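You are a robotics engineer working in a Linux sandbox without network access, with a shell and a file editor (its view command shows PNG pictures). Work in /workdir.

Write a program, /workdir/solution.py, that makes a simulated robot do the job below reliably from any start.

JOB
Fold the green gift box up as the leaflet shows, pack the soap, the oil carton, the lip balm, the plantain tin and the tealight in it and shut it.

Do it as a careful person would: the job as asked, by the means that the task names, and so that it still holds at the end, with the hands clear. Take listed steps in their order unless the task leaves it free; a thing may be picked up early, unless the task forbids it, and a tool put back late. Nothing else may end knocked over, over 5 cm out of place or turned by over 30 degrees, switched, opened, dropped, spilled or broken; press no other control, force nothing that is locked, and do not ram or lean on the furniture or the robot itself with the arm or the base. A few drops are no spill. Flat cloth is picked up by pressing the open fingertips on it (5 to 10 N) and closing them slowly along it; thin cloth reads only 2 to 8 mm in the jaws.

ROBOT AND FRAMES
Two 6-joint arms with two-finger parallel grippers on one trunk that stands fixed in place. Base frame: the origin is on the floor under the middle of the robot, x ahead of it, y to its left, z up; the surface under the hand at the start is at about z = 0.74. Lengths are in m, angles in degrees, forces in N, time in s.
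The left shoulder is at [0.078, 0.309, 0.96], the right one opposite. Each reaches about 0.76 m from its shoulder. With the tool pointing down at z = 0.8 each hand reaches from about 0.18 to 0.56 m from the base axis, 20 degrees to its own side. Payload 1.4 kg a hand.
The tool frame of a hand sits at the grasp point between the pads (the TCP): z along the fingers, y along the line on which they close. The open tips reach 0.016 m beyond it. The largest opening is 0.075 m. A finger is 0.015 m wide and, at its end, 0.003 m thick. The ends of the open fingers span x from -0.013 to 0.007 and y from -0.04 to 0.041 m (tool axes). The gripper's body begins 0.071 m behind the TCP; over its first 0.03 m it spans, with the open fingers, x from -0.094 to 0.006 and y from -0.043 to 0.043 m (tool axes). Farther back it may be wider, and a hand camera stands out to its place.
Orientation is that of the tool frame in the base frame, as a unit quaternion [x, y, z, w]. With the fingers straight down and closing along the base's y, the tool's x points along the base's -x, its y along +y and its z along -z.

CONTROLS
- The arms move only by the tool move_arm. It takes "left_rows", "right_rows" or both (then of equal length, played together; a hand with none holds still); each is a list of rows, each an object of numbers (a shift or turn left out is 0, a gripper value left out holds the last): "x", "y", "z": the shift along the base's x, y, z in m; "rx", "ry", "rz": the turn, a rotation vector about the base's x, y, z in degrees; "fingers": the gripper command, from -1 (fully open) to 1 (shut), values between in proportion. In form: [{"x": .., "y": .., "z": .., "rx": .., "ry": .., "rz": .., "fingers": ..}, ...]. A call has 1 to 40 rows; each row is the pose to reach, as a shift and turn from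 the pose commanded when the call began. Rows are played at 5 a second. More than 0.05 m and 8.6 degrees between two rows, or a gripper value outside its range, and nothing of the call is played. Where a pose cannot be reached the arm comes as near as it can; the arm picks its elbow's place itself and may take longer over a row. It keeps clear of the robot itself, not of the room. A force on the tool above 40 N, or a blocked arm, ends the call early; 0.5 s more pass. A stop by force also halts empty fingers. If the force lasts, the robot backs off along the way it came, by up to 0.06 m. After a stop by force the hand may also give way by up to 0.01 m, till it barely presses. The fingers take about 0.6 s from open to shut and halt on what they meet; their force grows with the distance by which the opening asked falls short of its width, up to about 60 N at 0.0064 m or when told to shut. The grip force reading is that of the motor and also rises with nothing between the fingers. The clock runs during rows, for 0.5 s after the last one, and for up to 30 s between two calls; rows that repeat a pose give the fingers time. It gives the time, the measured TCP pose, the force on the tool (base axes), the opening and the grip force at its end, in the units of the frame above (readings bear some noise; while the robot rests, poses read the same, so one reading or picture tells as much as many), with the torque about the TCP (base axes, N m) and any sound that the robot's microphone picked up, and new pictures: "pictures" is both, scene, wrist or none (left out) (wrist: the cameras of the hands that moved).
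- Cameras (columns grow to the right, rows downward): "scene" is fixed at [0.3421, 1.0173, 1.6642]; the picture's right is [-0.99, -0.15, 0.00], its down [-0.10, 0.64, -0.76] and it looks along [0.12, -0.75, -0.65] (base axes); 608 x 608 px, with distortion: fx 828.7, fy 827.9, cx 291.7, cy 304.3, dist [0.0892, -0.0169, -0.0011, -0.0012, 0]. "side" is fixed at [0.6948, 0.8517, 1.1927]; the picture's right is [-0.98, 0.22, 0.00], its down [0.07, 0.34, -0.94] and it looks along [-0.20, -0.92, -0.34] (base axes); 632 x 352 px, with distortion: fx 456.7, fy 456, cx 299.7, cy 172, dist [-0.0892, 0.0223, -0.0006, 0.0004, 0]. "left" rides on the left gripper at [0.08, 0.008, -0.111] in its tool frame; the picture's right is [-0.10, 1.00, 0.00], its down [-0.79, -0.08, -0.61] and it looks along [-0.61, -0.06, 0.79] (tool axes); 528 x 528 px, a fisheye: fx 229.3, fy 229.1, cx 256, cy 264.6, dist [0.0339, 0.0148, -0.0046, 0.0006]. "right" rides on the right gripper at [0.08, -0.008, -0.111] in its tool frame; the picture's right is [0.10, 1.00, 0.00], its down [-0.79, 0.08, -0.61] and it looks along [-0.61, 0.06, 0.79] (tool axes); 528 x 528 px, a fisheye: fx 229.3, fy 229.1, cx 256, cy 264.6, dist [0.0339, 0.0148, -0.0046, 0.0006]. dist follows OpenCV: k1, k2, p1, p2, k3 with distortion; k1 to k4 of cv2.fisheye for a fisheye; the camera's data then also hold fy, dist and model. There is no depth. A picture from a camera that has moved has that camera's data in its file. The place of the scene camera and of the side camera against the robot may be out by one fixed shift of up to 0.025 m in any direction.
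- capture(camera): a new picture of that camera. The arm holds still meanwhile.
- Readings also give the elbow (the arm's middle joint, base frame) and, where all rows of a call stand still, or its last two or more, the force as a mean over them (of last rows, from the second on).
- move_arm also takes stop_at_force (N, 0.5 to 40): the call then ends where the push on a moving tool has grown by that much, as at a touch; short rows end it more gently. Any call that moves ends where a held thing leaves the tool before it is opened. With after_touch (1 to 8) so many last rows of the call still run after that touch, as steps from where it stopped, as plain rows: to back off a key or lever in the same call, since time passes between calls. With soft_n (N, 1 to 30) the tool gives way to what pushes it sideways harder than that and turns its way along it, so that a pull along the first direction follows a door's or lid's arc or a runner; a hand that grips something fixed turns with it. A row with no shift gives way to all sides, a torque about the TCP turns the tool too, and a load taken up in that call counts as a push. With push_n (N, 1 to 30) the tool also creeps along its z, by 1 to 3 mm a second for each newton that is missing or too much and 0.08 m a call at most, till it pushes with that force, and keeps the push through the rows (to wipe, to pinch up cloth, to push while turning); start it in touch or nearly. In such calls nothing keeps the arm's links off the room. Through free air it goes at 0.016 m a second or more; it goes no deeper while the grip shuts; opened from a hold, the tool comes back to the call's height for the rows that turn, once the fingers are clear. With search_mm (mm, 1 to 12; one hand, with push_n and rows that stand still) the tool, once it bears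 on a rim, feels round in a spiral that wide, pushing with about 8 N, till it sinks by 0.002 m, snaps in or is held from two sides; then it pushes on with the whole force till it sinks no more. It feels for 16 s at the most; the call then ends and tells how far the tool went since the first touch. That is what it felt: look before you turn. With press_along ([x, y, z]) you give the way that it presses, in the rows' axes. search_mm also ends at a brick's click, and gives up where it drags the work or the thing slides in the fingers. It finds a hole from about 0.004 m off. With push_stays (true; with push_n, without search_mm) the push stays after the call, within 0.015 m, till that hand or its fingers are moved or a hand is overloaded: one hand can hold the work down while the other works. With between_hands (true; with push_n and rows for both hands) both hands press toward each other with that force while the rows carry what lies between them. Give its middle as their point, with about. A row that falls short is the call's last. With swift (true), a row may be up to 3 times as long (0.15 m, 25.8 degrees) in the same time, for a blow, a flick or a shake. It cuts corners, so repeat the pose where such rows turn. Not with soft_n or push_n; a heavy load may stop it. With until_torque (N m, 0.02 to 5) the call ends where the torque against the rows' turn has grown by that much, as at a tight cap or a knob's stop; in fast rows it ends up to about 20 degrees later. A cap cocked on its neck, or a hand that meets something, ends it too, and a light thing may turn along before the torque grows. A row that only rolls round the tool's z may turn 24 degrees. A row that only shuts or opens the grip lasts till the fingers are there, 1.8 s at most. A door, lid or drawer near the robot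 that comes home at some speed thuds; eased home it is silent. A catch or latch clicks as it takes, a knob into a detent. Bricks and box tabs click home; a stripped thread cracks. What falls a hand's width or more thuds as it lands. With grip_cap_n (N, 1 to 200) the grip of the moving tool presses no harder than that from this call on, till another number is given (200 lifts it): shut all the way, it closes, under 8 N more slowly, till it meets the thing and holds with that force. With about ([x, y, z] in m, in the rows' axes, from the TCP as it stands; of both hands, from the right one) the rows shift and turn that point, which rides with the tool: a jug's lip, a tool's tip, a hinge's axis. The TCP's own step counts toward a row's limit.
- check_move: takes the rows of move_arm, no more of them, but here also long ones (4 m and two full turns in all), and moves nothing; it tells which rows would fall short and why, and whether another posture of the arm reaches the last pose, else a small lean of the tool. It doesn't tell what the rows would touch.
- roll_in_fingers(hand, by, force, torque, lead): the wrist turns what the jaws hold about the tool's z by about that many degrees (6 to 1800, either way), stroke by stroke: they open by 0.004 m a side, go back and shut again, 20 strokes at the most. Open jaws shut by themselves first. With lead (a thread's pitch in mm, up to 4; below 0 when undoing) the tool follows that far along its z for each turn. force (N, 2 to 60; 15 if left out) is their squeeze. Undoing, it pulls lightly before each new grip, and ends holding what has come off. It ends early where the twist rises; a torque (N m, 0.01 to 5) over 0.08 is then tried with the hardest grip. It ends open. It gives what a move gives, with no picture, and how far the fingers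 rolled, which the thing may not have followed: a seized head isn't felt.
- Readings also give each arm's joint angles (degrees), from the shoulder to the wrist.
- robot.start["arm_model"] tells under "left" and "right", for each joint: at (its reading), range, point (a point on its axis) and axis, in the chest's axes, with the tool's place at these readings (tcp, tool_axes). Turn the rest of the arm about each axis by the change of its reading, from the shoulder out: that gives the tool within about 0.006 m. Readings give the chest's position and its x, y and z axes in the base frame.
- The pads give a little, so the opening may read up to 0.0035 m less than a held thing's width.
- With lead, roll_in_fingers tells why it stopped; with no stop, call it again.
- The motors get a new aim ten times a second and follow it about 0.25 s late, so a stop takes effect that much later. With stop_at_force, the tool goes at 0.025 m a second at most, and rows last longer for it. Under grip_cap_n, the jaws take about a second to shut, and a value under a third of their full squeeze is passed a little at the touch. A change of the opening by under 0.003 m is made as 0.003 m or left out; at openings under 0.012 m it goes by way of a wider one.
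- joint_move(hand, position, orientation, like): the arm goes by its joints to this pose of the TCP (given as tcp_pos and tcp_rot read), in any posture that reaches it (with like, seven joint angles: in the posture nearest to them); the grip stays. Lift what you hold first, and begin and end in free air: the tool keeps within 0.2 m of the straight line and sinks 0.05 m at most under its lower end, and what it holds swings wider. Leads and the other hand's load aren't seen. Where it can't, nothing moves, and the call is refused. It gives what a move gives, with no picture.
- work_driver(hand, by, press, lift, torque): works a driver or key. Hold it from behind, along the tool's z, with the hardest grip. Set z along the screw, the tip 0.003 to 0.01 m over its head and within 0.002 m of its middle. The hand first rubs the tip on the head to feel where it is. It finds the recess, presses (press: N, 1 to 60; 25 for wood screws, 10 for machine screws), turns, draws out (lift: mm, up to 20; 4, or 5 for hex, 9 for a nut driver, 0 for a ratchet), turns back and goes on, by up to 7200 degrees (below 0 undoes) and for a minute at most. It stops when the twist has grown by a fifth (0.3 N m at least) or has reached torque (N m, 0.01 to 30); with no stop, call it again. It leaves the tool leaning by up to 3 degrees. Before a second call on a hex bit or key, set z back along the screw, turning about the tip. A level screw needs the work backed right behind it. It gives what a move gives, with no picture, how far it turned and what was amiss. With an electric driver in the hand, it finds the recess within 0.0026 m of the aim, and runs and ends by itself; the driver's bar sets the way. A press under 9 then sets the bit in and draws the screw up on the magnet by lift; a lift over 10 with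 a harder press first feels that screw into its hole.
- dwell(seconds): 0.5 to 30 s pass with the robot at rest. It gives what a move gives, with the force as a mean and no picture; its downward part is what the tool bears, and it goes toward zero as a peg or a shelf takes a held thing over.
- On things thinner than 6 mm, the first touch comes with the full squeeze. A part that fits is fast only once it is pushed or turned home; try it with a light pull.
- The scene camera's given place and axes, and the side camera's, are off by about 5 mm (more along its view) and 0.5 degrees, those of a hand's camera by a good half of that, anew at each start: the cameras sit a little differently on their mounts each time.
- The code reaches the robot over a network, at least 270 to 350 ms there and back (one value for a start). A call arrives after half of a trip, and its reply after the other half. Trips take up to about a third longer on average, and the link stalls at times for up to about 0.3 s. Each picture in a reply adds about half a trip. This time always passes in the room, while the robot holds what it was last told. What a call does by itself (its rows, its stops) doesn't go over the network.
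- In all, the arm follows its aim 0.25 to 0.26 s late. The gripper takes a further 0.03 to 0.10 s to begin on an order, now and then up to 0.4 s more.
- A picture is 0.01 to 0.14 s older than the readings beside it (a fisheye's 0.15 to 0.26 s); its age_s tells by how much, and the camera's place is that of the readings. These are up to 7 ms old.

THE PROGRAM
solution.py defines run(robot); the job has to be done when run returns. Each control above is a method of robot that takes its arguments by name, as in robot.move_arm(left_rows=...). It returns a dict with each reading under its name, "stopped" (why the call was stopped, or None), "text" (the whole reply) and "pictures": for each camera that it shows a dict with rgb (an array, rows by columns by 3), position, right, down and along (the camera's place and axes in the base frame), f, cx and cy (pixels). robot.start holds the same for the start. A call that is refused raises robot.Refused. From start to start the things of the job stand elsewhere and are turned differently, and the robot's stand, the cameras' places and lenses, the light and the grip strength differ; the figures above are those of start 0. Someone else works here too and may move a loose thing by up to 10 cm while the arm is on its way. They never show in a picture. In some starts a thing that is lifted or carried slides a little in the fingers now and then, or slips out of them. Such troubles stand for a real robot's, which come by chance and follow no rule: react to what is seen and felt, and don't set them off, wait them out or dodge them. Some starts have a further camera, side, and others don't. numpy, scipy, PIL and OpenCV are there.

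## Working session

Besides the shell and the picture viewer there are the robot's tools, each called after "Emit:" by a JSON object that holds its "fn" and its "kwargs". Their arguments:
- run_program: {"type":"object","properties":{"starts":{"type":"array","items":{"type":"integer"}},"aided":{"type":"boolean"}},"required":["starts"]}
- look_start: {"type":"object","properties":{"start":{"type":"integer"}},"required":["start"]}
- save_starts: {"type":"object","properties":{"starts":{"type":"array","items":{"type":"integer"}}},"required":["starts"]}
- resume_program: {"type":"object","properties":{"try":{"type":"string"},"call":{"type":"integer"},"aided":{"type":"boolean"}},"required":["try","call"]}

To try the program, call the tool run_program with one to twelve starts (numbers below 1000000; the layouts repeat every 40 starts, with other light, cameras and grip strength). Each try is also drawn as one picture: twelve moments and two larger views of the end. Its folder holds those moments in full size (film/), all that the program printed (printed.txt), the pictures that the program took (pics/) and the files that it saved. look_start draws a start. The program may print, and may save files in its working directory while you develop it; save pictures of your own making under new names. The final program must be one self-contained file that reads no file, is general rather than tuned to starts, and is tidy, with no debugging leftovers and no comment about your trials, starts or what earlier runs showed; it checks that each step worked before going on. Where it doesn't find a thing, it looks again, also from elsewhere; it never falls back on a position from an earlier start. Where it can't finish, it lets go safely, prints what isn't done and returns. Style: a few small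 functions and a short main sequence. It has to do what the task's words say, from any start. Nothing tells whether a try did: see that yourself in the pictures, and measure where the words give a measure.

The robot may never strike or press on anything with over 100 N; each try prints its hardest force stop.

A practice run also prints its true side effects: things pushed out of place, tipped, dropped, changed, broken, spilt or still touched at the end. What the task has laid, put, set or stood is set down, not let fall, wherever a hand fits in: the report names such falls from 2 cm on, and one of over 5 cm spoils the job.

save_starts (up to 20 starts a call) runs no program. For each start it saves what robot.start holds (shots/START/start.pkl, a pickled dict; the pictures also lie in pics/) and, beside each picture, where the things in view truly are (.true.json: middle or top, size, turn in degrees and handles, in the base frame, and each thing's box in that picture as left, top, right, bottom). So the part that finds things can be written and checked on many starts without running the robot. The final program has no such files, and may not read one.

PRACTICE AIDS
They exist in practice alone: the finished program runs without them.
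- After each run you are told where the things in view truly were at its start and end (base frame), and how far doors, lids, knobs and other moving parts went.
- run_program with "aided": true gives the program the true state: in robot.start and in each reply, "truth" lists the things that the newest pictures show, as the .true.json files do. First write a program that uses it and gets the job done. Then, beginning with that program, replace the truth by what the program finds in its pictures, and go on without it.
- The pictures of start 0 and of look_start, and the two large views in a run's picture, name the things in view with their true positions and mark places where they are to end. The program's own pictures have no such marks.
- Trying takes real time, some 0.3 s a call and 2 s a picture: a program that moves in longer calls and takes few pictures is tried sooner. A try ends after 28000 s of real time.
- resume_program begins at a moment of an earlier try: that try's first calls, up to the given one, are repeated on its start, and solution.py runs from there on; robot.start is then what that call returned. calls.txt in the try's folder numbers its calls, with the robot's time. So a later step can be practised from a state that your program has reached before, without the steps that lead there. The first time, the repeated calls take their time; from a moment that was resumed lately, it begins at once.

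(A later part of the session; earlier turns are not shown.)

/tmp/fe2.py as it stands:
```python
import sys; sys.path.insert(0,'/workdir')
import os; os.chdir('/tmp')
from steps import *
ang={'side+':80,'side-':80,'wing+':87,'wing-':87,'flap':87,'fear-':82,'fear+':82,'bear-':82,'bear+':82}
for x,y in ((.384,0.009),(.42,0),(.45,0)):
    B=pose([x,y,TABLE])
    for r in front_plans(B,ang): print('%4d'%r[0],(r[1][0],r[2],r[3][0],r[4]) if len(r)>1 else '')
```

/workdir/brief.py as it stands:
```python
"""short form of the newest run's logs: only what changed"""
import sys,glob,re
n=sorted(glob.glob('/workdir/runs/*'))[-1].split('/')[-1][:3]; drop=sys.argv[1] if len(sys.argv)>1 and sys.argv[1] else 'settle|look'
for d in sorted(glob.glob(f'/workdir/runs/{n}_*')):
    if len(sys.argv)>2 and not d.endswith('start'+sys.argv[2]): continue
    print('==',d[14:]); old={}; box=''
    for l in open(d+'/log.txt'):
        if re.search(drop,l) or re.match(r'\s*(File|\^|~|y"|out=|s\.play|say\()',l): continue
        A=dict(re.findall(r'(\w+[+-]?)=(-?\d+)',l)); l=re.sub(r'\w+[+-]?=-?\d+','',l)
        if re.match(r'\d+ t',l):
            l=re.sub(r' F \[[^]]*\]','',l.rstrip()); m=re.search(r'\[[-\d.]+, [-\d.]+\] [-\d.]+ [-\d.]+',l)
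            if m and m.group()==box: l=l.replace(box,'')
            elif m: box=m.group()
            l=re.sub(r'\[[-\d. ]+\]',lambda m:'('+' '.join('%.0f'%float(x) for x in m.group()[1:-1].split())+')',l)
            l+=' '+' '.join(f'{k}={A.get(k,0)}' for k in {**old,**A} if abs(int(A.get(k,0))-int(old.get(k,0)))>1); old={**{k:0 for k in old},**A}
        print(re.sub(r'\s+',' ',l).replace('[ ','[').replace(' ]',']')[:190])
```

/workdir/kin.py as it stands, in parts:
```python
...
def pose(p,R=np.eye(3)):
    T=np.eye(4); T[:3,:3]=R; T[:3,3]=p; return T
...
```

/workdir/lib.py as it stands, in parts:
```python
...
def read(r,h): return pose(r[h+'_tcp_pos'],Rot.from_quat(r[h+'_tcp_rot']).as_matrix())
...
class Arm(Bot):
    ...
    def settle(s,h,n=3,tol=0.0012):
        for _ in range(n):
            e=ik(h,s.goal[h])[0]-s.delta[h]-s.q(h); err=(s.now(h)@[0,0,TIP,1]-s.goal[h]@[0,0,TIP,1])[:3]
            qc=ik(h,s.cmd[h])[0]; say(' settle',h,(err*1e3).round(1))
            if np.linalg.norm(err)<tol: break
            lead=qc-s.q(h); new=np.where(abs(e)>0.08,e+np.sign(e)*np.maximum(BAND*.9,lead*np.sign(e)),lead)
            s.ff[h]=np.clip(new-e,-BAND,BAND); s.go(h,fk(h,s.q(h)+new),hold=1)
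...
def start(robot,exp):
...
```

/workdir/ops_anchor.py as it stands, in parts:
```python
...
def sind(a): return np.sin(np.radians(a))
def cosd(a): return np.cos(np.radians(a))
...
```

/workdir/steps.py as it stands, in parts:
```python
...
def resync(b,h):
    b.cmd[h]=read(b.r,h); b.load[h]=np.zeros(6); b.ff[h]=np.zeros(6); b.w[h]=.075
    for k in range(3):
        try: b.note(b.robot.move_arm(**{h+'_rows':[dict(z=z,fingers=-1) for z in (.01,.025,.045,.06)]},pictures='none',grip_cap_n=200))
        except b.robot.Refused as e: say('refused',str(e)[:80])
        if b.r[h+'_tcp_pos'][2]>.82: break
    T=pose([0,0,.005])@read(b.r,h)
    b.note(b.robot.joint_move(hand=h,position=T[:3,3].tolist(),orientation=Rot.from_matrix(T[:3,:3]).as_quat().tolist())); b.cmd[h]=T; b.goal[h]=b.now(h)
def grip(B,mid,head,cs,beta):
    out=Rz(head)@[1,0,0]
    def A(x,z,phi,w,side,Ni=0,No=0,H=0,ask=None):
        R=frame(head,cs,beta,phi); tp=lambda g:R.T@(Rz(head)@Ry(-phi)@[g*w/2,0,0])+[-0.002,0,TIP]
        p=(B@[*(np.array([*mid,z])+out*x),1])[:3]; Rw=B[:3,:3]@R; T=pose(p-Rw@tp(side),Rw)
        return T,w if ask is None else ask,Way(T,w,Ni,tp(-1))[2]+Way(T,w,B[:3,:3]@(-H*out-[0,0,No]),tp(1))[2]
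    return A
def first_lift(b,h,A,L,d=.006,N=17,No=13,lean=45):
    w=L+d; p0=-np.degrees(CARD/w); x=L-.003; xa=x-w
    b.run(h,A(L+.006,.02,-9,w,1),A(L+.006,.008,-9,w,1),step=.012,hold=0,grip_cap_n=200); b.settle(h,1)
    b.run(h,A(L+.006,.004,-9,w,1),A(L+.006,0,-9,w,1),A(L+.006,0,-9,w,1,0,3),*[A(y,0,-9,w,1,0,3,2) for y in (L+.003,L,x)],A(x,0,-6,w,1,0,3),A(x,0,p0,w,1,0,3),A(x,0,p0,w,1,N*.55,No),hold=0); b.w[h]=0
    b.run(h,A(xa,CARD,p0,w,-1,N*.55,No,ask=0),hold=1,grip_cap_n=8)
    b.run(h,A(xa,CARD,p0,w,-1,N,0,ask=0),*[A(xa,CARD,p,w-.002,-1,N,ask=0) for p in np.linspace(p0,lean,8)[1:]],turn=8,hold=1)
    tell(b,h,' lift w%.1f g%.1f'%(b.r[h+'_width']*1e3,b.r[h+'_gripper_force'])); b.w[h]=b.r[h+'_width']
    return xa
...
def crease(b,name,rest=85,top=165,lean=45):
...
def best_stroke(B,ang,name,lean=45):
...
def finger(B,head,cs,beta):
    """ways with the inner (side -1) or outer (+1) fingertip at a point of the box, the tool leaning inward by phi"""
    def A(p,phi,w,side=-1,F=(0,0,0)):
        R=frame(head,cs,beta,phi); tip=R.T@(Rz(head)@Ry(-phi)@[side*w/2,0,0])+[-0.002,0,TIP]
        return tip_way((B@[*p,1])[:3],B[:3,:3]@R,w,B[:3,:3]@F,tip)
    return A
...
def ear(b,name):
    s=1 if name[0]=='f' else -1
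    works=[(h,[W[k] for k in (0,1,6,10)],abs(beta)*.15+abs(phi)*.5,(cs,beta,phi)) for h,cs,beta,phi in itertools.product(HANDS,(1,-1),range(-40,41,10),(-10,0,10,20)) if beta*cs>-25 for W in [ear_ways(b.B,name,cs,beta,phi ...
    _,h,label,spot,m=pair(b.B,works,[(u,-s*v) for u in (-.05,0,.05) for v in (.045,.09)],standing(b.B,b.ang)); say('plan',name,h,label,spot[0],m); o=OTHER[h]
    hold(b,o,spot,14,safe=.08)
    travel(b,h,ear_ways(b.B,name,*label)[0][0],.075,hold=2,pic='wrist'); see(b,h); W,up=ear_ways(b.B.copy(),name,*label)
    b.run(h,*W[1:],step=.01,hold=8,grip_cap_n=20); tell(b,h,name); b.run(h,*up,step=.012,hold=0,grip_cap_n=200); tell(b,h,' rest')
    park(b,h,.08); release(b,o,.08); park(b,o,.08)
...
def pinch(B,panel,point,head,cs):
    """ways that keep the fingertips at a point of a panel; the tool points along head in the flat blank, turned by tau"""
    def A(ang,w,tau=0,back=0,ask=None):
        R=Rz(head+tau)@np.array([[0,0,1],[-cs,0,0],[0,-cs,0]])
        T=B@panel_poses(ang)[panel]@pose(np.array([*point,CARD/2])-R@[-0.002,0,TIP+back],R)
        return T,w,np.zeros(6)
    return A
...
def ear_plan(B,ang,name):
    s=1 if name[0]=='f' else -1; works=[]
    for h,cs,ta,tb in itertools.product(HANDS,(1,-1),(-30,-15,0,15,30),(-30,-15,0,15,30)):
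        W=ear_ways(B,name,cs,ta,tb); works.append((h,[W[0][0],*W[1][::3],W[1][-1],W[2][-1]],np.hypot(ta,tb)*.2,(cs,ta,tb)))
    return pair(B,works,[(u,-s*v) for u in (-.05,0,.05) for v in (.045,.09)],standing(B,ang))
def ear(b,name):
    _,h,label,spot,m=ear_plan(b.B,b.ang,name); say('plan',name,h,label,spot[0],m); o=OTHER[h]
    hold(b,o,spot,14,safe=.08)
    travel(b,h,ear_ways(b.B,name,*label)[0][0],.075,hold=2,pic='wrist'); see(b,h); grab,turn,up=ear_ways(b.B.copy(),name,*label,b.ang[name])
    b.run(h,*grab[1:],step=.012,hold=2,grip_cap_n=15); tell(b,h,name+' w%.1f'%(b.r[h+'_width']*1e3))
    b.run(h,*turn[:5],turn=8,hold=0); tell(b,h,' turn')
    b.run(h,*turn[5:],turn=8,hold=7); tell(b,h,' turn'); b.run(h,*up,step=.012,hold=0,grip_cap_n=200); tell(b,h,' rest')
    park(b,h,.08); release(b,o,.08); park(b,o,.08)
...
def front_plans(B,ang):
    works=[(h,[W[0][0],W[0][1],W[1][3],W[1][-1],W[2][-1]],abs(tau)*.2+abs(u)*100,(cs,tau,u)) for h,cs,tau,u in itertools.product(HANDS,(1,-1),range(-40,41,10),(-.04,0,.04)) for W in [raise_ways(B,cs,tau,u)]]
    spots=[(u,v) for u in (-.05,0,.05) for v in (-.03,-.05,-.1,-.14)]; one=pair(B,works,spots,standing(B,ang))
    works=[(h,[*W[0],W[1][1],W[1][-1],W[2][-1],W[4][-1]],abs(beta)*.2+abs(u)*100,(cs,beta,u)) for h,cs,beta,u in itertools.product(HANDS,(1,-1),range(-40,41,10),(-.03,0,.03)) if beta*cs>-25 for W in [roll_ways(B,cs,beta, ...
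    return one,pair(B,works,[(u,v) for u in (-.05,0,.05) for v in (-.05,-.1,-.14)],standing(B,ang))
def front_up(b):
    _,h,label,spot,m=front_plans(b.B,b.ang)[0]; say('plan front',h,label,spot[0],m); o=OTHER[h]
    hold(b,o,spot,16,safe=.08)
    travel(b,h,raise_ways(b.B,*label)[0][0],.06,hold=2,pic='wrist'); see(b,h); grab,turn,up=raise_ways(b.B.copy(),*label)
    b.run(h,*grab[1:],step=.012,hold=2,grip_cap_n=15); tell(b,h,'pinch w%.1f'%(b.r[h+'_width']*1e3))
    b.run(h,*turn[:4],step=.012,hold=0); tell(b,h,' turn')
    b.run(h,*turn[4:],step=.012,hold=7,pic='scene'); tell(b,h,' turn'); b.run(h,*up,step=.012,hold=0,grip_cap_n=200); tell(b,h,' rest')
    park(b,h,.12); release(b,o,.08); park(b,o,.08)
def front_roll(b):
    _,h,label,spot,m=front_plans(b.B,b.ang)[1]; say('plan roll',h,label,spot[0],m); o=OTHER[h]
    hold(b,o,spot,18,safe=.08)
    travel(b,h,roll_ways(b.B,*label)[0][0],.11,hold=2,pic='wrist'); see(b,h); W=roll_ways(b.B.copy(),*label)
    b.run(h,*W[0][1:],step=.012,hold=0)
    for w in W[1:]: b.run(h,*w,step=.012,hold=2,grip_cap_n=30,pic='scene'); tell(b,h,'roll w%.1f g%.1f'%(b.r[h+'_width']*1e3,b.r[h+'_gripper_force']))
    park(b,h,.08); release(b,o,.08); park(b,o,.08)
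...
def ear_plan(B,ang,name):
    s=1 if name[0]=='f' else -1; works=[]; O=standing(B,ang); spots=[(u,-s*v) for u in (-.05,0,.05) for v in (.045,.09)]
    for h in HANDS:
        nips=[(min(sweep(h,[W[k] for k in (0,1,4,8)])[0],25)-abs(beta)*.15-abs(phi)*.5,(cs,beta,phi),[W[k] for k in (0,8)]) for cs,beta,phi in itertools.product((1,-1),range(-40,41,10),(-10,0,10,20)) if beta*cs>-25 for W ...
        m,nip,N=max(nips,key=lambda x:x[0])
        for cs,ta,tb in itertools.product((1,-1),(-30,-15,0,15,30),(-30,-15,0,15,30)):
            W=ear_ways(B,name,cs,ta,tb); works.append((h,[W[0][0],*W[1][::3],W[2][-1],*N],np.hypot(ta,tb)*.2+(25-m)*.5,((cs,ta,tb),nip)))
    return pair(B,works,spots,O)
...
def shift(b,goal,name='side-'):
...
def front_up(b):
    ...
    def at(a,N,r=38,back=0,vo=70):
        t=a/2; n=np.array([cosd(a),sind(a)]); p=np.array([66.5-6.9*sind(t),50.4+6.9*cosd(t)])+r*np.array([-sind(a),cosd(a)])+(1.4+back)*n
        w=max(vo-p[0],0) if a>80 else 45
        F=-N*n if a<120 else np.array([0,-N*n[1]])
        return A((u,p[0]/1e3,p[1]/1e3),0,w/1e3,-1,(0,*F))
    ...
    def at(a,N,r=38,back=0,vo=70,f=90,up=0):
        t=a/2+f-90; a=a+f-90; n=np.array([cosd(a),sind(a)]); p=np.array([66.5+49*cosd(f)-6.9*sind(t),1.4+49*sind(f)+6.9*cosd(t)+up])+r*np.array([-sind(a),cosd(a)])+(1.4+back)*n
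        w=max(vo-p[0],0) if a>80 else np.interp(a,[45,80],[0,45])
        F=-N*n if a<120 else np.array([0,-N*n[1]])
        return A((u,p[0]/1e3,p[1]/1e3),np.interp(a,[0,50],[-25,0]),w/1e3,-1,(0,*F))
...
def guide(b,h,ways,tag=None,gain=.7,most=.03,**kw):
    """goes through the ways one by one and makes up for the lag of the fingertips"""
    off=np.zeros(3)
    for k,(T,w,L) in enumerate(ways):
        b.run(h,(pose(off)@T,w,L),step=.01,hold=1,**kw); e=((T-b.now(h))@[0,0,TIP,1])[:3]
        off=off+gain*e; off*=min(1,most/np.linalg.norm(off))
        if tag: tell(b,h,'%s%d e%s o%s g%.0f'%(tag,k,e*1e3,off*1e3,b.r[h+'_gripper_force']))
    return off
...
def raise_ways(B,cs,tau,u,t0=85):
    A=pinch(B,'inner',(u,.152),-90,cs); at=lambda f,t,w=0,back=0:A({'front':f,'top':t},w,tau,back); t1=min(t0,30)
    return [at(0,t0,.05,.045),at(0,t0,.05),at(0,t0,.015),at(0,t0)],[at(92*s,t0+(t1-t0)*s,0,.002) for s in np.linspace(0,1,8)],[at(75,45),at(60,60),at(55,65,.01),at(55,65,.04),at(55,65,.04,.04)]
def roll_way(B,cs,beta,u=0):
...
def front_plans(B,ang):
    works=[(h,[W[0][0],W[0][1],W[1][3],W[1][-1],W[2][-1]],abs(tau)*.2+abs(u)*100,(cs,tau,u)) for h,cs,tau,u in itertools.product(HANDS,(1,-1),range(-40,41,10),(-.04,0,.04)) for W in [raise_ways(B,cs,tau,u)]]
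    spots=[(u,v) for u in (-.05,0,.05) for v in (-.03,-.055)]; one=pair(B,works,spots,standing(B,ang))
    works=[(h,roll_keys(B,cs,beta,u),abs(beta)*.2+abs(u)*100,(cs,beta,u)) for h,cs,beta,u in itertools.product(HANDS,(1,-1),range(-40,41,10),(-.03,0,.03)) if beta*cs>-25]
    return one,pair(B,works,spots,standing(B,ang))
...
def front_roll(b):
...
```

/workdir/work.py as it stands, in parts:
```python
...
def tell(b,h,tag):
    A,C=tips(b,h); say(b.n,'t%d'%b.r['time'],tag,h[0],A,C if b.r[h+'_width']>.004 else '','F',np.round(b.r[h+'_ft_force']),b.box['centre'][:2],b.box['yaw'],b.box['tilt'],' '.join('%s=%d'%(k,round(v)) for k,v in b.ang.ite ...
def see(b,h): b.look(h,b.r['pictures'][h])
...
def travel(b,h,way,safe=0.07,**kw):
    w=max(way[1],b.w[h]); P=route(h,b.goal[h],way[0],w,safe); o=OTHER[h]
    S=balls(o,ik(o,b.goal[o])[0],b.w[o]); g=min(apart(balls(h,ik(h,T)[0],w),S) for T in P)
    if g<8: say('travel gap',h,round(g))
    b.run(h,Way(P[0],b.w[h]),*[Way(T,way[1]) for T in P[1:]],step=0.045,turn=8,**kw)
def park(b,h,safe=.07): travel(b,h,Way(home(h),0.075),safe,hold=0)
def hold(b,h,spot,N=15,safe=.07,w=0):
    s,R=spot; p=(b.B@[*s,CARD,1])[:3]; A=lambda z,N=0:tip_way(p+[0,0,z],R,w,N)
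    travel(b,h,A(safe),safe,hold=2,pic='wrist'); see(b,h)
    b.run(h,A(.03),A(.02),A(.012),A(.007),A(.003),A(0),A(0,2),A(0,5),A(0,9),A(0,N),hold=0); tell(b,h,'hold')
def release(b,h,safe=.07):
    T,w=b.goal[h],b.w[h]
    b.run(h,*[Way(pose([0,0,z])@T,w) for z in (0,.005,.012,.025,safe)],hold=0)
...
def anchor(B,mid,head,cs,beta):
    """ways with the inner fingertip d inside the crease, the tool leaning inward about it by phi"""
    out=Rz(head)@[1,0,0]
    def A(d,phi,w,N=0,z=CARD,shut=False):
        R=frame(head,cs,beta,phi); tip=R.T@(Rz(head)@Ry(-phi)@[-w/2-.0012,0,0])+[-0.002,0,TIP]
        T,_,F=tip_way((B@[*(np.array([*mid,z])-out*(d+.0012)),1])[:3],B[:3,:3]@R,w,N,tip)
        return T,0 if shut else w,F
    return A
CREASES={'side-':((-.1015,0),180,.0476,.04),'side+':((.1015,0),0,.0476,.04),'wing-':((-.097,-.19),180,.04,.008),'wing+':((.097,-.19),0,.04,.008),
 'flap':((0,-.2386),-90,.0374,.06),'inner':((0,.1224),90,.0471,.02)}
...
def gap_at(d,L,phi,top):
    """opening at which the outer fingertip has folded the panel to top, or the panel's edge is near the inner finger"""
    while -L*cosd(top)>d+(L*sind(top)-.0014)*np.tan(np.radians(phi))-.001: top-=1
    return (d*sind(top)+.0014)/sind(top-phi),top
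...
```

```bash
cd /workdir; python3 - <<'E'
s=open('/workdir/steps.py').read()
s=s.replace("t1=min(t0,30)","t1=min(t0,20)").replace("[at(92*s,t0+(t1-t0)*s,0,.002) for s in np.linspace(0,1,8)],[at(75,45),at(60,60),at(55,65,.01),at(55,65,.04),at(55,65,.04,.04)]","[at(78*s,t0+(t1-t0)*s,0,.002) for s in np.linspace(0,1,8)],[at(60,38),at(45,53),at(45,53,.02),at(45,53,.05),at(45,53,.05,.04)]")
open('/workdir/steps.py','w').write(s)
E
python3 /tmp/fe2.py
cat > solution.py <<'E'
import sys; sys.path.insert(0,'/workdir')
from steps import *
def run(robot): start(robot,exp)
def exp(b):
    park(b,'right')
    shift(b,pose([.381,.012,TABLE]))
    for n in ('fear-','fear+','bear-','bear+'): ear(b,n)
    shift(b,pose([.41,.0,TABLE]))
    crease(b,'top',75); park(b,'left')
    front_up(b); front_roll(b)
E
```

```text
  23 ('l', (1, 0, 0), (0, -0.03), (41, 28, 35))
  22 ('l', (-1, 0, 0), (0, -0.055), (74, 25, 30))
  23 ('l', (1, 0, 0), (0, -0.055), (27, 36, 57))
  21 ('l', (-1, 0, 0), (0, -0.055), (61, 28, 38))
  21 ('l', (1, 10, 0), (0, -0.055), (51, 34, 51))
  21 ('l', (-1, 0, 0), (0, -0.055), (48, 24, 28))
```

Emit:
{"fn": "resume_program", "kwargs": {"try": "036_start34", "call": 142, "aided": true}}

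```text
start 34: the program ran to its end; ended at 923 s after 129 calls; force stops 1, the hardest at 40 N; side effects: none; picture: runs/046_start34/film.png
truly, at the start (base frame, m): green gift box middle [0.405, 0.019, 0.741], turned 167.0 degrees; soap middle [0.338, 0.381, 0.75], turned -9.0 degrees; green gift box inside top [0.405, 0.017, 0.743], turned 167.0 degrees; oil carton middle [0.383, -0.374, 0.751], turned -83.0 degrees; lip balm middle [0.336, -0.292, 0.751], turned 177.0 degrees; plantain tin middle [0.372, 0.285, 0.749], turned -25.0 degrees; tealight middle [0.435, 0.294, 0.748], turned -90.0 degrees; green gift box right back ear middle [0.262, -0.04, 0.741], turned to 0.0 degrees (shut 90.0, open 0.0); green gift box right lid wing middle [0.251, -0.13, 0.741], turned to 0.0 degrees (shut 90.0, open 0.0); green gift box right front ear middle [0.304, 0.138, 0.741], turned to -0.0 degrees (shut 90.0, open 0.0); green gift box back wall middle [0.384, -0.07, 0.741], turned to -0.0 degrees (shut 90.0, open 0.0); green gift box right side middle [0.282, 0.048, 0.741], turned to 0.0 degrees (shut 90.0, open 0.0); green gift box lid middle [0.364, -0.154, 0.741], turned to 0.0 degrees (shut 90.0, open 0.0); green gift box wall top middle [0.433, 0.134, 0.741], turned to -0.0 degrees (shut 90.0, open 0.0); green gift box front wall middle [0.426, 0.107, 0.741], turned to -0.0 degrees (shut 90.0, open 0.0); green gift box inner wall middle [0.439, 0.161, 0.741], turned to 0.0 degrees (shut 90.0, open 0.0)
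truly, at the end (base frame, m): green gift box middle [0.386, -0.016, 0.741], turned 179.0 degrees; soap middle [0.338, 0.381, 0.75], turned -9.0 degrees; green gift box inside top [0.386, -0.018, 0.743], turned 179.0 degrees; oil carton middle [0.383, -0.374, 0.751], turned -83.0 degrees; lip balm middle [0.337, -0.306, 0.751], turned 177.0 degrees; plantain tin middle [0.372, 0.285, 0.749], turned -25.0 degrees; tealight middle [0.435, 0.294, 0.748], turned -90.0 degrees; green gift box lid flap middle [0.381, -0.256, 0.762], turned to 85.4 degrees (shut 90.0, open 0.0); green gift box right lid wing middle [0.284, -0.194, 0.76], turned to 86.4 degrees (shut 90.0, open 0.0); lid middle [0.13, 0.76, 0.974], turned -140.0 degrees; lavender oil bottle middle [0.13, 0.76, 0.94], turned -140.0 degrees; green gift box lid middle [0.382, -0.193, 0.742], turned to -0.0 degrees (shut 90.0, open 0.0); green gift box left lid wing middle [0.479, -0.199, 0.76], turned to 90.2 degrees (shut 90.0, open 0.0); desk fan middle [0.391, 0.825, 1.099], turned -176.0 degrees; green gift box inner wall middle [0.39, 0.109, 0.79], turned to 8.4 degrees (shut 90.0, open 0.0); green gift box right back ear middle [0.303, -0.082, 0.772], turned to 80.9 degrees (shut 90.0, open 0.0)
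truly, parts that move: green gift box right back ear turns from 90 (shut) to 0 (open) degrees: 0 at the start, -14.3 to 149.3 on the way, 80.9 at the end; green gift box right lid wing turns from 90 (shut) to 0 (open) degrees: 0 at the start, 0 to 159.1 on the way, 86.4 at the end; green gift box right front ear turns from 90 (shut) to 0 (open) degrees: -0 at the start, -14.3 to 147.3 on the way, 80.8 at the end; green gift box back wall turns from 90 (shut) to 0 (open) degrees: -0 at the start, -0.6 to 2.5 on the way, 0 at the end; green gift box right side turns from 90 (shut) to 0 (open) degrees: 0 at the start, 0 to 141.7 on the way, 74.6 at the end; green gift box lid turns from 90 (shut) to 0 (open) degrees: 0 at the start, -0.3 to 1.5 on the way, -0 at the end; green gift box wall top turns from 90 (shut) to 0 (open) degrees: -0 at the start, -0.1 to 61 on the way, 31.9 at the end; green gift box front wall turns from 90 (shut) to 0 (open) degrees: -0 at the start, -2.2 to 66.6 on the way, 25.1 at the end
```

```bash
cd /workdir; python3 brief.py 'settle|look'
```

```text
== 046_start34
resumed /workdir/runs/036_start34/snaps.pkl 142 
shift right -1 0 25 
145 t476 pinch w2.5 r (-106 -3 22) [0.442, 0.06] 168.0 0 wing-=87 side-=90 flap=86 wing+=90 bear+=-9 side+=84 fear+=-10
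148 t484 moved r (-128 -1 74) (-87 -2 74) [0.385, 0.01] -180.0 0 side-=82
plan fear- left (1, 0, 20) (-0.05, -0.18) (23, 42, 30) 
151 t498 hold r (-61 -180 6) 
153 t511 fear- w2.2 l (-100 101 32) fear-=18
154 t514 turn l (-69 70 40) [0.385, 0.01] -180.0 1 side-=86 fear-=87
155 t518 turn l (-82 36 40) side-=84 fear-=147
156 t522 rest l (-70 73 76) (-70 53 76) [0.385, 0.01] -180.0 0 side-=80 fear-=81
plan fear+ left (1, 20, 0) (-0.05, -0.18) (28, 45, 29) 
161 t542 hold r (-59 -180 5) 
163 t555 fear+ w2.5 l (109 96 30) side+=80 fear+=1
164 t559 turn l (74 72 38) [0.385, 0.01] -180.0 2 side+=87 fear+=81 lid=2
165 t563 turn l (87 39 40) [0.385, 0.01] -180.0 4 fear+=151 back=2
166 t567 rest l (57 73 71) (58 53 70) [0.385, 0.01] -180.0 0 side+=81 fear+=83 back=0
plan bear- right (-1, 0, 30) (0.05, 0.14) (38, 46, 33) 
171 t586 hold l (42 135 2) 
173 t598 bear- w2.2 r (-86 -96 28) [0.385, 0.01] -180.0 1 bear-=30 front=-2
174 t601 turn r (-67 -58 31) side-=84 bear-=93 front=0
175 t606 turn r (-88 -27 29) [0.385, 0.01] -180.0 0 bear-=149
176 t609 rest r (-73 -53 72) (-73 -72 72) side-=82 bear-=82
plan bear+ right (-1, -10, 20) (-0.05, 0.14) (21, 50, 22) 
181 t630 hold l (-58 142 2) 
183 t640 bear+ w0.0 r (93 -98 27) [0.386, 0.011] -179.0 0 bear+=-8 side+=67
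184 t643 turn r (66 -65 33) 
185 t647 turn r (84 -34 32) 
186 t651 rest r (63 -54 69) (63 -74 69) 
shift right -1 0 25 
191 t674 pinch w2.5 r (-104 -2 22) [0.382, 0.011] -179.0 0 side-=91
194 t681 moved r (-126 -0 73) (-85 -1 73) [0.412, 0.002] 180.0 0 side-=82
plan top left [-0.02 0.1155] -1 -20 21 
196 t691 rest l (-26 166 51) (-26 92 50) 
201 t706 lift w34.8 g0.0 l (-20 137 28) (-19 111 4) [0.411, 0.0] 180.0 0 
202 t710 rest l (-14 160 74) (-14 85 74) [0.408, 0.002] -180.0 0 fear-=78
207 t727 lift w23.5 g0.1 l (-25 134 19) (-24 116 3) [0.399, -0.004] 177.0 0 fear-=81 top=2
208 t730 rest l (-18 166 74) (-14 92 74) [0.397, -0.002] 178.0 0 
213 t746 lift w35.0 g0.0 l (-22 137 28) (-21 112 4) [0.393, -0.006] 176.0 0 
214 t750 rest l (-17 164 75) (-14 89 74) [0.391, -0.005] 176.0 0 side-=80 fear-=76
219 t766 lift w33.8 g0.0 l (-28 140 26) (-28 115 3) [0.39, -0.008] 176.0 0 side-=78 fear-=74
220 t770 rest l (-16 162 76) (-16 88 76) [0.389, -0.006] 176.0 0 fear-=71
225 t786 lift w48.5 g11.7 l (-28 148 37) (-28 114 3) [0.39, -0.008] 176.0 0 inner=21 top=30
226 t790 rest l (-19 163 75) (-18 88 74) [0.389, -0.008] 176.0 0 inner=5 top=9
229 t799 squash d15 to144 w47.8/10.6 g9.5 l (-25 144 37) (-27 113 1) [0.388, -0.015] 177.0 0 inner=21 top=43
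230 t803 rest l (-16 168 75) (-16 93 74) [0.387, -0.015] 177.0 0 inner=6 top=18
233 t812 squash d19 to147 w46.0/11.9 g8.6 l (-28 142 37) (-29 112 2) [0.386, -0.021] 177.0 0 inner=22 top=49
234 t816 rest l (-17 169 74) (-17 94 72) [0.385, -0.021] 178.0 0 inner=7 top=23
237 t825 squash d21 to149 w43.0/12.5 g7.9 l (-26 140 35) (-27 112 2) [0.383, -0.027] 178.0 0 inner=20 top=61
plan front left (1, 0, 0) (0, -0.03) (33, 27, 35) 
241 t843 hold r (-9 -31 2) [0.384, -0.024] 178.0 0 inner=7 top=32
243 t853 pinch w2.5 l (-2 146 24) [0.384, -0.023] 178.0 0 
244 t855 turn l (-1 128 54) [0.384, -0.022] 178.0 0 front=26 top=34
245 t859 turn l (0 83 82) [0.385, -0.022] 178.0 0 fear-=82 front=67 inner=6 top=29
246 t863 rest l (-1 116 118) (-1 67 110) front=33 inner=9 top=32
plan roll left (-1, 0, 0) (0, -0.055) (68, 26, 37) 
251 t884 hold r (-8 -57 3) [0.386, -0.017] 179.0 0 
254 t891 a0 e(5 -5 -7) o(4 -4 -5) g0 l (-7 102 33) (-4 34 65) [0.387, -0.016] 179.0 0 front=17 inner=11 top=40
255 t893 a1 e(2 -1 1) o(5 -5 -4) g0 l (-3 85 34) (-1 17 66) front=25 inner=8 top=32
256 t894 a2 e(-2 4 0) o(4 -2 -4) g0 l (2 64 39) (3 -4 71) 
257 t896 a3 e(-3 -1 3) o(1 -2 -2) g0 l (3 73 34) (3 22 60) 
258 t897 a4 e(3 -1 4) o(4 -3 1) g0 l (-3 69 34) (-3 25 47) 
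259 t899 a5 e(1 -3 6) o(4 -5 5) g0 l (-1 71 33) (-1 28 37) 
260 t900 a6 e(1 -0 3) o(5 -6 7) g0 l (-1 68 32) (-1 28 31) 
261 t902 a7 e(-3 -2 -2) o(3 -7 6) g0 l (3 69 30) (3 35 28) 
262 t903 a8 e(-0 0 -1) o(3 -7 5) g0 l (0 68 23) (0 40 22) 
263 t904 a9 e(0 1 1) o(3 -6 6) g0 l (-0 67 18) (-0 48 17) 
264 t905 a10 e(-4 2 -7) o(-1 -5 0) g0 l (4 66 24) (4 56 24) 
265 t907 sq g27.9 l (2 60 20) 
266 t909 open l (2 82 18) (2 52 17) 
271 t922 end l (-137 501 210) (-98 437 208) [0.386, -0.016] 179.0 0 
```

```bash
cd /workdir; cat >> steps.py <<'E'
def roll_way(B,cs,beta,u=0):
    A=finger(B,90,cs,beta)
    def at(a,N,r=33,back=0,vo=69,f=90,up=0):
        t=min(.72*a,90)+f-90; a=a+f-90; n=np.array([cosd(a),sind(a)]); p=np.array([66.5+49*cosd(f)-6.9*sind(t),1.4+49*sind(f)+6.9*cosd(t)+up])+r*np.array([-sind(a),cosd(a)])+(1.4+back)*n
        w=max(vo-p[0],0) if a>80 else np.interp(a,[45,80],[0,45])
        F=-N*n if a<120 else np.array([0,-N*n[1]])
        return A((u,p[0]/1e3,p[1]/1e3),np.interp(a,[0,50],[-25,0]),w/1e3,-1,(0,*F))
    return at
def roll_keys(B,*label):
    A=roll_way(B,*label); return [A(30,0,back=30,f=30,up=30),A(30,0,back=15,f=30),A(34,0),A(90,0),A(150,0),A(180,0)]
def front_roll(b):
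    _,h,label,spot,m=front_plans(b.B,b.ang)[1]; say('plan roll',h,label,spot[0],m); o=OTHER[h]
    hold(b,o,spot,18,safe=.08); a0=b.ang['top']+b.ang['inner']; f0=b.ang['front']
    travel(b,h,roll_way(b.B,*label)(a0,0,back=35,f=f0,up=20),.11,hold=2,pic='wrist'); see(b,h); A=roll_way(b.B.copy(),*label)
    b.run(h,A(a0,0,back=15,f=f0),step=.012,hold=0); b.settle(h,1)
    guide(b,h,[A(a0,0,f=f0),A(a0+10,1,f=(f0+90)/2),A(a0+15,2)]+[A(a,N) for a,N in ((60,3),(75,4),(90,4),(105,4),(120,4),(135,4),(150,4),(165,3),(180,0))],'a',grip_cap_n=20)
    b.run(h,A(180,0,vo=58.3),hold=3,grip_cap_n=40,pic='both'); tell(b,h,'sq g%.1f'%b.r[h+'_gripper_force'])
    b.run(h,A(180,0,back=10,vo=78),hold=2,grip_cap_n=200); tell(b,h,'open'); release(b,h,.08)
    park(b,h,.1); release(b,o,.08); park(b,o,.08); b.cap('scene'); tell(b,h,'end')
E
cat > solution.py <<'E'
import sys; sys.path.insert(0,'/workdir')
from steps import *
def run(robot): start(robot,exp)
def exp(b):
    front_roll(b)
E
```

```text
(no output)
```

Emit:
{"fn": "resume_program", "kwargs": {"try": "046_start34", "call": 249, "aided": true}}

```text
start 34: the program ran to its end; ended at 927 s after 24 calls; force stops 0; side effects: none; picture: runs/047_start34/film.png
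truly, at the start (base frame, m): green gift box middle [0.405, 0.019, 0.741], turned 167.0 degrees; soap middle [0.338, 0.381, 0.75], turned -9.0 degrees; green gift box inside top [0.405, 0.017, 0.743], turned 167.0 degrees; oil carton middle [0.383, -0.374, 0.751], turned -83.0 degrees; lip balm middle [0.336, -0.292, 0.751], turned 177.0 degrees; plantain tin middle [0.372, 0.285, 0.749], turned -25.0 degrees; tealight middle [0.435, 0.294, 0.748], turned -90.0 degrees; green gift box right back ear middle [0.262, -0.04, 0.741], turned to 0.0 degrees (shut 90.0, open 0.0); green gift box right lid wing middle [0.251, -0.13, 0.741], turned to 0.0 degrees (shut 90.0, open 0.0); green gift box right front ear middle [0.304, 0.138, 0.741], turned to -0.0 degrees (shut 90.0, open 0.0); green gift box back wall middle [0.384, -0.07, 0.741], turned to -0.0 degrees (shut 90.0, open 0.0); green gift box right side middle [0.282, 0.048, 0.741], turned to 0.0 degrees (shut 90.0, open 0.0); green gift box lid middle [0.364, -0.154, 0.741], turned to 0.0 degrees (shut 90.0, open 0.0); green gift box wall top middle [0.433, 0.134, 0.741], turned to -0.0 degrees (shut 90.0, open 0.0); green gift box front wall middle [0.426, 0.107, 0.741], turned to -0.0 degrees (shut 90.0, open 0.0); green gift box inner wall middle [0.439, 0.161, 0.741], turned to 0.0 degrees (shut 90.0, open 0.0)
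truly, at the end (base frame, m): green gift box middle [0.386, -0.02, 0.741], turned 179.0 degrees; soap middle [0.338, 0.381, 0.75], turned -9.0 degrees; green gift box inside top [0.386, -0.021, 0.743], turned 179.0 degrees; oil carton middle [0.383, -0.374, 0.751], turned -83.0 degrees; lip balm middle [0.337, -0.306, 0.751], turned 177.0 degrees; plantain tin middle [0.372, 0.285, 0.749], turned -25.0 degrees; tealight middle [0.435, 0.294, 0.748], turned -90.0 degrees; green gift box lid flap middle [0.38, -0.26, 0.762], turned to 85.4 degrees (shut 90.0, open 0.0); green gift box right lid wing middle [0.283, -0.197, 0.76], turned to 86.4 degrees (shut 90.0, open 0.0); lid middle [0.13, 0.76, 0.974], turned -140.0 degrees; green gift box lid middle [0.381, -0.197, 0.742], turned to -0.1 degrees (shut 90.0, open 0.0); lavender oil bottle middle [0.13, 0.76, 0.94], turned -140.0 degrees; green gift box left lid wing middle [0.478, -0.202, 0.76], turned to 90.1 degrees (shut 90.0, open 0.0); desk fan middle [0.391, 0.825, 1.099], turned -176.0 degrees; green gift box right back ear middle [0.306, -0.085, 0.769], turned to 80.9 degrees (shut 90.0, open 0.0); green gift box back wall middle [0.383, -0.111, 0.742], turned to 0.1 degrees (shut 90.0, open 0.0)
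truly, parts that move: green gift box right back ear turns from 90 (shut) to 0 (open) degrees: 0 at the start, -0.4 to 149.3 on the way, 80.9 at the end; green gift box right lid wing turns from 90 (shut) to 0 (open) degrees: 0 at the start, 0 to 86.7 on the way, 86.4 at the end; green gift box right front ear turns from 90 (shut) to 0 (open) degrees: -0 at the start, -0.2 to 147.3 on the way, 86.3 at the end; green gift box back wall turns from 90 (shut) to 0 (open) degrees: -0 at the start, -0.6 to 2.5 on the way, 0.1 at the end; green gift box right side turns from 90 (shut) to 0 (open) degrees: 0 at the start, 0 to 90.8 on the way, 82.3 at the end; green gift box lid turns from 90 (shut) to 0 (open) degrees: 0 at the start, -0.1 to 1.5 on the way, -0.1 at the end; green gift box wall top turns from 90 (shut) to 0 (open) degrees: -0 at the start, -0.1 to 70.5 on the way, 42.9 at the end; green gift box front wall turns from 90 (shut) to 0 (open) degrees: -0 at the start, -2.2 to 93.3 on the way, 51.6 at the end
```

```bash
cd /workdir; python3 brief.py 'settle|look'
```

```text
== 047_start34
resumed /workdir/runs/046_start34/snaps.pkl 249 
plan roll left (-1, 0, 0) (0.05, -0.055) (61, 31, 25) 
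251 t884 hold r (44 -58 1) [0.385, -0.02] 178.0 0 bear-=81 wing-=86 fear-=81 side-=75 top=32 front=33 inner=9 flap=86 wing+=90 bear+=-8 side+=68 fear+=82
255 t893 a0 e(1 -1 1) o(1 -0 1) g42 l (-1 121 65) [0.385, -0.02] 179.0 0 
256 t895 a1 e(1 -2 -3) o(1 -2 -2) g43 l (-1 80 85) top=42 front=61 inner=11
257 t897 a2 e(-0 -1 -3) o(1 -3 -3) g0 l (0 51 78) (0 36 78) fear-=101 top=51 front=88 inner=13 side+=71 fear+=106
258 t898 a3 e(-0 1 -2) o(1 -2 -5) g0 l (0 52 76) (0 33 75) fear-=104 front=90 fear+=109
259 t900 a4 e(-2 4 -1) o(-1 1 -5) g0 l (2 64 65) (2 26 65) fear-=114 top=58 front=93 inner=21 side+=80 fear+=116
260 t901 a5 e(-2 2 -6) o(-2 2 -10) g0 l (2 67 61) (2 26 61) inner=24 side+=82
261 t903 a6 e(-2 1 -12) o(-3 3 -18) g0 l (2 68 57) (2 26 58) inner=28 side+=84
262 t904 a7 e(-2 3 -20) o(-4 5 -29) g5 l (2 66 55) (2 27 56) top=63 inner=26 fear+=116
263 t905 a8 e(0 2 -25) o(-2 4 -30) g6 l (-0 67 53) (-0 33 54) top=66 inner=23
264 t907 a9 e(-0 3 -31) o(-1 3 -30) g6 l (0 67 53) (0 39 54) top=68 inner=21
265 t908 a10 e(1 4 -34) o(-1 3 -30) g10 l (-0 67 52) (-0 44 53) 
266 t909 a11 e(-1 6 -36) o(-1 4 -30) g13 l (1 66 53) (1 49 54) 
267 t911 sq g10.5 l (1 58 58) fear-=101 inner=13 fear+=97
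268 t913 open l (1 87 58) (1 57 57) inner=17 fear+=100
273 t926 end l (-135 502 211) (-96 438 209) [0.386, -0.02] 179.0 0 fear-=86 side-=82 top=43 front=52 inner=12 side+=84 fear+=83
```

```bash
cd /workdir; cat >> steps.py <<'E'
def squash(b,h,A,L,th,top,N=18,lean=45):
    s=L*sind(th); d=min(.068-L*cosd(th),.9*L); w0=min(.075,d+L*cosd(th)+.012); a=lambda phi,w,n=N,z=CARD:A(-d,z,phi,w,-1,n)
    b.run(h,a(0,w0,0,s+.015),a(0,w0,0,.011),step=.012,hold=0,grip_cap_n=200); b.settle(h,1)
    ways=[a(0,w0,0,.007),a(0,w0,0),a(0,w0,2),a(0,w0)]
    for phi in np.linspace(0,lean,8):
        rho=np.degrees(np.arcsin(min((s+d*sind(phi))/L,1))); ways.append(a(phi,d*cosd(phi)+L*cosd(rho)-.002))
    w1=d*cosd(lean)+L*cosd(rho)-.002; w2,t=gap_at(d,L,lean,min(top,145))
    b.run(h,*ways,*[a(lean,w) for w in np.linspace(w1,w2,7)[1:]],turn=8,hold=2,grip_cap_n=10); w=b.r[h+'_width']
    tell(b,h,' squash d%.0f to%d w%.1f/%.1f g%.1f'%(d*1e3,t,w*1e3,w2*1e3,b.r[h+'_gripper_force']))
    x,z=w*cosd(lean)-d,w*sind(lean); t0=np.degrees(np.arctan2(z,x)); r=np.hypot(x,z)
    if t0<125: return [a(lean,.075,12),a(lean-8,.075,4),a(20,.075,0,.008),a(10,.075,0,.02)]
    f=lambda t,phi,w,Ni,No:A(r*cosd(t),r*sind(t)+CARD,phi,w,1,Ni,No); wf=L-r+.012
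    b.run(h,f(t0,lean,w,N*.6,4),*[f(t0+(top-t0)*s,lean*(1-s)+5*s,w+(wf-w)*s,0,8+12*s) for s in np.linspace(.2,1,5)],turn=8,hold=12,grip_cap_n=200); tell(b,h,' flat')
    return [f(top,5,wf,0,0),f(150,5,wf+.01,0,0),f(120,5,.06,0,0),A(.012,r+.003,0,.075,1)]
def crease(b,name,rest=85,top=165,lean=45):
    _,head,L,_=CREASES[name]; _,h,mid,cs,beta,r=best_stroke(b.B,b.ang,name,lean); say('plan',name,h,mid,cs,beta,round(r))
    if r<3: return
    if b.goal[OTHER[h]][2,3]<.93: park(b,OTHER[h])
    travel(b,h,anchor(b.B,mid,head,cs,beta)(.025,0,.075,z=.06),hold=2,pic='wrist')
    for k in range(8):
        see(b,h); th=b.ang[name]+(b.ang['inner'] if name=='top' else 0); tell(b,h,' rest')
        if th>=rest: return
        A=grip(b.B.copy(),mid,head,cs,beta)
        try:
            if th<9:
                xa=first_lift(b,h,A,L); up=[A(xa,CARD,lean,.075,-1,12),A(xa,CARD,lean-8,.075,-1,4),A(xa,.008,20,.075,-1),A(xa,.02,10,.075,-1)]
            else: up=squash(b,h,A,L,th,top)
            b.run(h,*up,A(-.03,L+.015,0,.075,-1),turn=8,hold=2,pic='wrist',grip_cap_n=200)
        except Exception as e:
            say('fail',str(e)[:60],str(b.r['stopped'])[:60]); resync(b,h); travel(b,h,A(-.03,L+.015,0,.075,-1),hold=2,pic='wrist')
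def ear_ways(B,name,cs,tau,e0,now=0,side=84,top=150,r=.036,z=.028):
    g,s=(1 if name[-1]=='+' else -1),(1 if name[0]=='f' else -1); A=pinch(B,name,(g*(.1015+z),s*(.0632+r)),90+90*g,cs)
    at=lambda e,w=0,back=0,th=84:A({name:e,'side'+name[-1]:th},w,tau,back)
    off=at(now,th=side)[0][:3,3]-at(e0)[0][:3,3]; over=lambda w,back=0,k=1:Way(pose(k*off)@at(e0,w,back)[0],w)
    return [over(.055,.045),over(.055),over(.025,0,.6),at(e0)],[at(e) for e in np.linspace(e0,top,12)[1:]],[at(120),at(100,.004),at(90,.02),at(90,.02,.04)]
def ear(b,name):
    _,h,label,spot,m=ear_plan(b.B,b.ang,name); say('plan',name,h,label,spot[0],m); o=OTHER[h]; label=(*label,b.ang[name],b.ang['side'+name[-1]])
    hold(b,o,spot,14,safe=.08)
    travel(b,h,ear_ways(b.B,name,*label)[0][0],.075,hold=2,pic='wrist'); see(b,h); grab,turn,up=ear_ways(b.B.copy(),name,*label)
    b.run(h,*grab[1:],step=.012,hold=2,grip_cap_n=15); tell(b,h,name+' w%.1f'%(b.r[h+'_width']*1e3))
    b.run(h,*turn,turn=8,hold=8); tell(b,h,' turn'); b.run(h,*up,step=.012,turn=8,hold=0,grip_cap_n=200); tell(b,h,' rest')
    park(b,h,.08); release(b,o,.08); park(b,o,.08)
def raise_ways(B,cs,tau,u,t0=0):
    A=pinch(B,'inner',(u,.152),-90,cs); at=lambda f,t,w=0,back=0:A({'front':f,'top':t*.6,'inner':t*.4},w,tau,back); W=.03
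    T=at(0,42,W)[0]; low=min((T@[-.002,g*W/2,TIP,1] for g in (1,-1)),key=lambda p:p[2]); off=T[:3,3]-low[:3]
    scoop=lambda v,z,N=0:Way(pose((B@[u,v,z,1])[:3]+off,T[:3,:3]),W,N)
    return [scoop(.188,.05),scoop(.188,.008),scoop(.188,.002),scoop(.186,.001,3),scoop(.16,.001,3),at(5,37,W),at(7,35,.012),at(7,35)],[at(f,t,0,.002) for f,t in ((15,30),(30,25),(45,20),(60,18),(80,15))],[at(60,15),at(45,15),at(45,15,.01),at(45,15,.04),at(45,15,.04,.04)]
def front_up(b):
    _,h,label,spot,m=front_plans(b.B,b.ang)[0]; say('plan front',h,label,spot[0],m); o=OTHER[h]
    hold(b,o,spot,16,safe=.08)
    travel(b,h,raise_ways(b.B,*label)[0][0],.06,hold=2,pic='wrist'); see(b,h); grab,turn,up=raise_ways(b.B.copy(),*label)
    b.run(h,*grab[1:5],step=.01,hold=0)
    b.run(h,*grab[5:],step=.012,hold=2,grip_cap_n=15); tell(b,h,'pinch w%.1f'%(b.r[h+'_width']*1e3))
    b.run(h,*turn,step=.012,hold=7); tell(b,h,' turn'); b.run(h,*up,step=.012,hold=0,grip_cap_n=200); tell(b,h,' rest')
    park(b,h,.12); release(b,o,.08); park(b,o,.08)
E
cat > solution.py <<'E'
import sys; sys.path.insert(0,'/workdir')
from steps import *
def run(robot): start(robot,exp)
def exp(b):
    park(b,'right')
    shift(b,pose([.405,.012,TABLE]))
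    crease(b,'side-',88,168); crease(b,'side+',88,168); crease(b,'top',9); park(b,'left'); park(b,'right')
E
```

```text
(no output)
```

Emit:
{"fn": "resume_program", "kwargs": {"try": "036_start34", "call": 142, "aided": true}}

```text
start 34: the program ran to its end; ended at 682 s after 63 calls; force stops 2, the hardest at 40 N; side effects: none; picture: runs/048_start34/film.png
truly, at the start (base frame, m): green gift box middle [0.405, 0.019, 0.741], turned 167.0 degrees; soap middle [0.338, 0.381, 0.75], turned -9.0 degrees; green gift box inside top [0.405, 0.017, 0.743], turned 167.0 degrees; oil carton middle [0.383, -0.374, 0.751], turned -83.0 degrees; lip balm middle [0.336, -0.292, 0.751], turned 177.0 degrees; plantain tin middle [0.372, 0.285, 0.749], turned -25.0 degrees; tealight middle [0.435, 0.294, 0.748], turned -90.0 degrees; green gift box right back ear middle [0.262, -0.04, 0.741], turned to 0.0 degrees (shut 90.0, open 0.0); green gift box right lid wing middle [0.251, -0.13, 0.741], turned to 0.0 degrees (shut 90.0, open 0.0); green gift box right front ear middle [0.304, 0.138, 0.741], turned to -0.0 degrees (shut 90.0, open 0.0); green gift box back wall middle [0.384, -0.07, 0.741], turned to -0.0 degrees (shut 90.0, open 0.0); green gift box right side middle [0.282, 0.048, 0.741], turned to 0.0 degrees (shut 90.0, open 0.0); green gift box lid middle [0.364, -0.154, 0.741], turned to 0.0 degrees (shut 90.0, open 0.0); green gift box wall top middle [0.433, 0.134, 0.741], turned to -0.0 degrees (shut 90.0, open 0.0); green gift box front wall middle [0.426, 0.107, 0.741], turned to -0.0 degrees (shut 90.0, open 0.0); green gift box inner wall middle [0.439, 0.161, 0.741], turned to 0.0 degrees (shut 90.0, open 0.0)
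truly, at the end (base frame, m): green gift box middle [0.525, 0.039, 0.742], turned 178.0 degrees; soap middle [0.338, 0.381, 0.75], turned -9.0 degrees; green gift box inside top [0.525, 0.038, 0.743], turned 178.0 degrees; oil carton middle [0.383, -0.374, 0.751], turned -83.0 degrees; lip balm middle [0.337, -0.3, 0.751], turned 176.0 degrees; plantain tin middle [0.372, 0.285, 0.749], turned -25.0 degrees; tealight middle [0.435, 0.294, 0.748], turned -90.0 degrees; lid middle [0.13, 0.76, 0.974], turned -140.0 degrees; lavender oil bottle middle [0.13, 0.76, 0.94], turned -140.0 degrees; green gift box right lid wing middle [0.42, -0.137, 0.76], turned to 86.5 degrees (shut 90.0, open 0.0); green gift box lid flap middle [0.516, -0.201, 0.762], turned to 85.7 degrees (shut 90.0, open 0.0); desk fan middle [0.391, 0.825, 1.099], turned -176.0 degrees; green gift box right front ear middle [0.423, 0.136, 0.766], turned to -2.0 degrees (shut 90.0, open 0.0); green gift box inner wall middle [0.531, 0.185, 0.748], turned to -1.2 degrees (shut 90.0, open 0.0); green gift box lid middle [0.518, -0.138, 0.741], turned to 0.0 degrees (shut 90.0, open 0.0); green gift box wall top middle [0.53, 0.158, 0.742], turned to 13.4 degrees (shut 90.0, open 0.0)
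truly, parts that move: green gift box right back ear turns from 90 (shut) to 0 (open) degrees: 0 at the start, -9.6 to 0 on the way, -2.3 at the end; green gift box right lid wing turns from 90 (shut) to 0 (open) degrees: 0 at the start, 0 to 86.7 on the way, 86.5 at the end; green gift box right front ear turns from 90 (shut) to 0 (open) degrees: -0 at the start, -9.5 to -0 on the way, -2 at the end; green gift box back wall turns from 90 (shut) to 0 (open) degrees: -0 at the start, -0.1 to 0.5 on the way, 0 at the end; green gift box right side turns from 90 (shut) to 0 (open) degrees: 0 at the start, 0 to 138.2 on the way, 81.7 at the end; green gift box lid turns from 90 (shut) to 0 (open) degrees: 0 at the start, -0.2 to 0.2 on the way, 0 at the end; green gift box wall top turns from 90 (shut) to 0 (open) degrees: -0 at the start, -0.1 to 37.5 on the way, 13.4 at the end; green gift box front wall turns from 90 (shut) to 0 (open) degrees: -0 at the start, -0.1 to 0.7 on the way, -0.1 at the end
```

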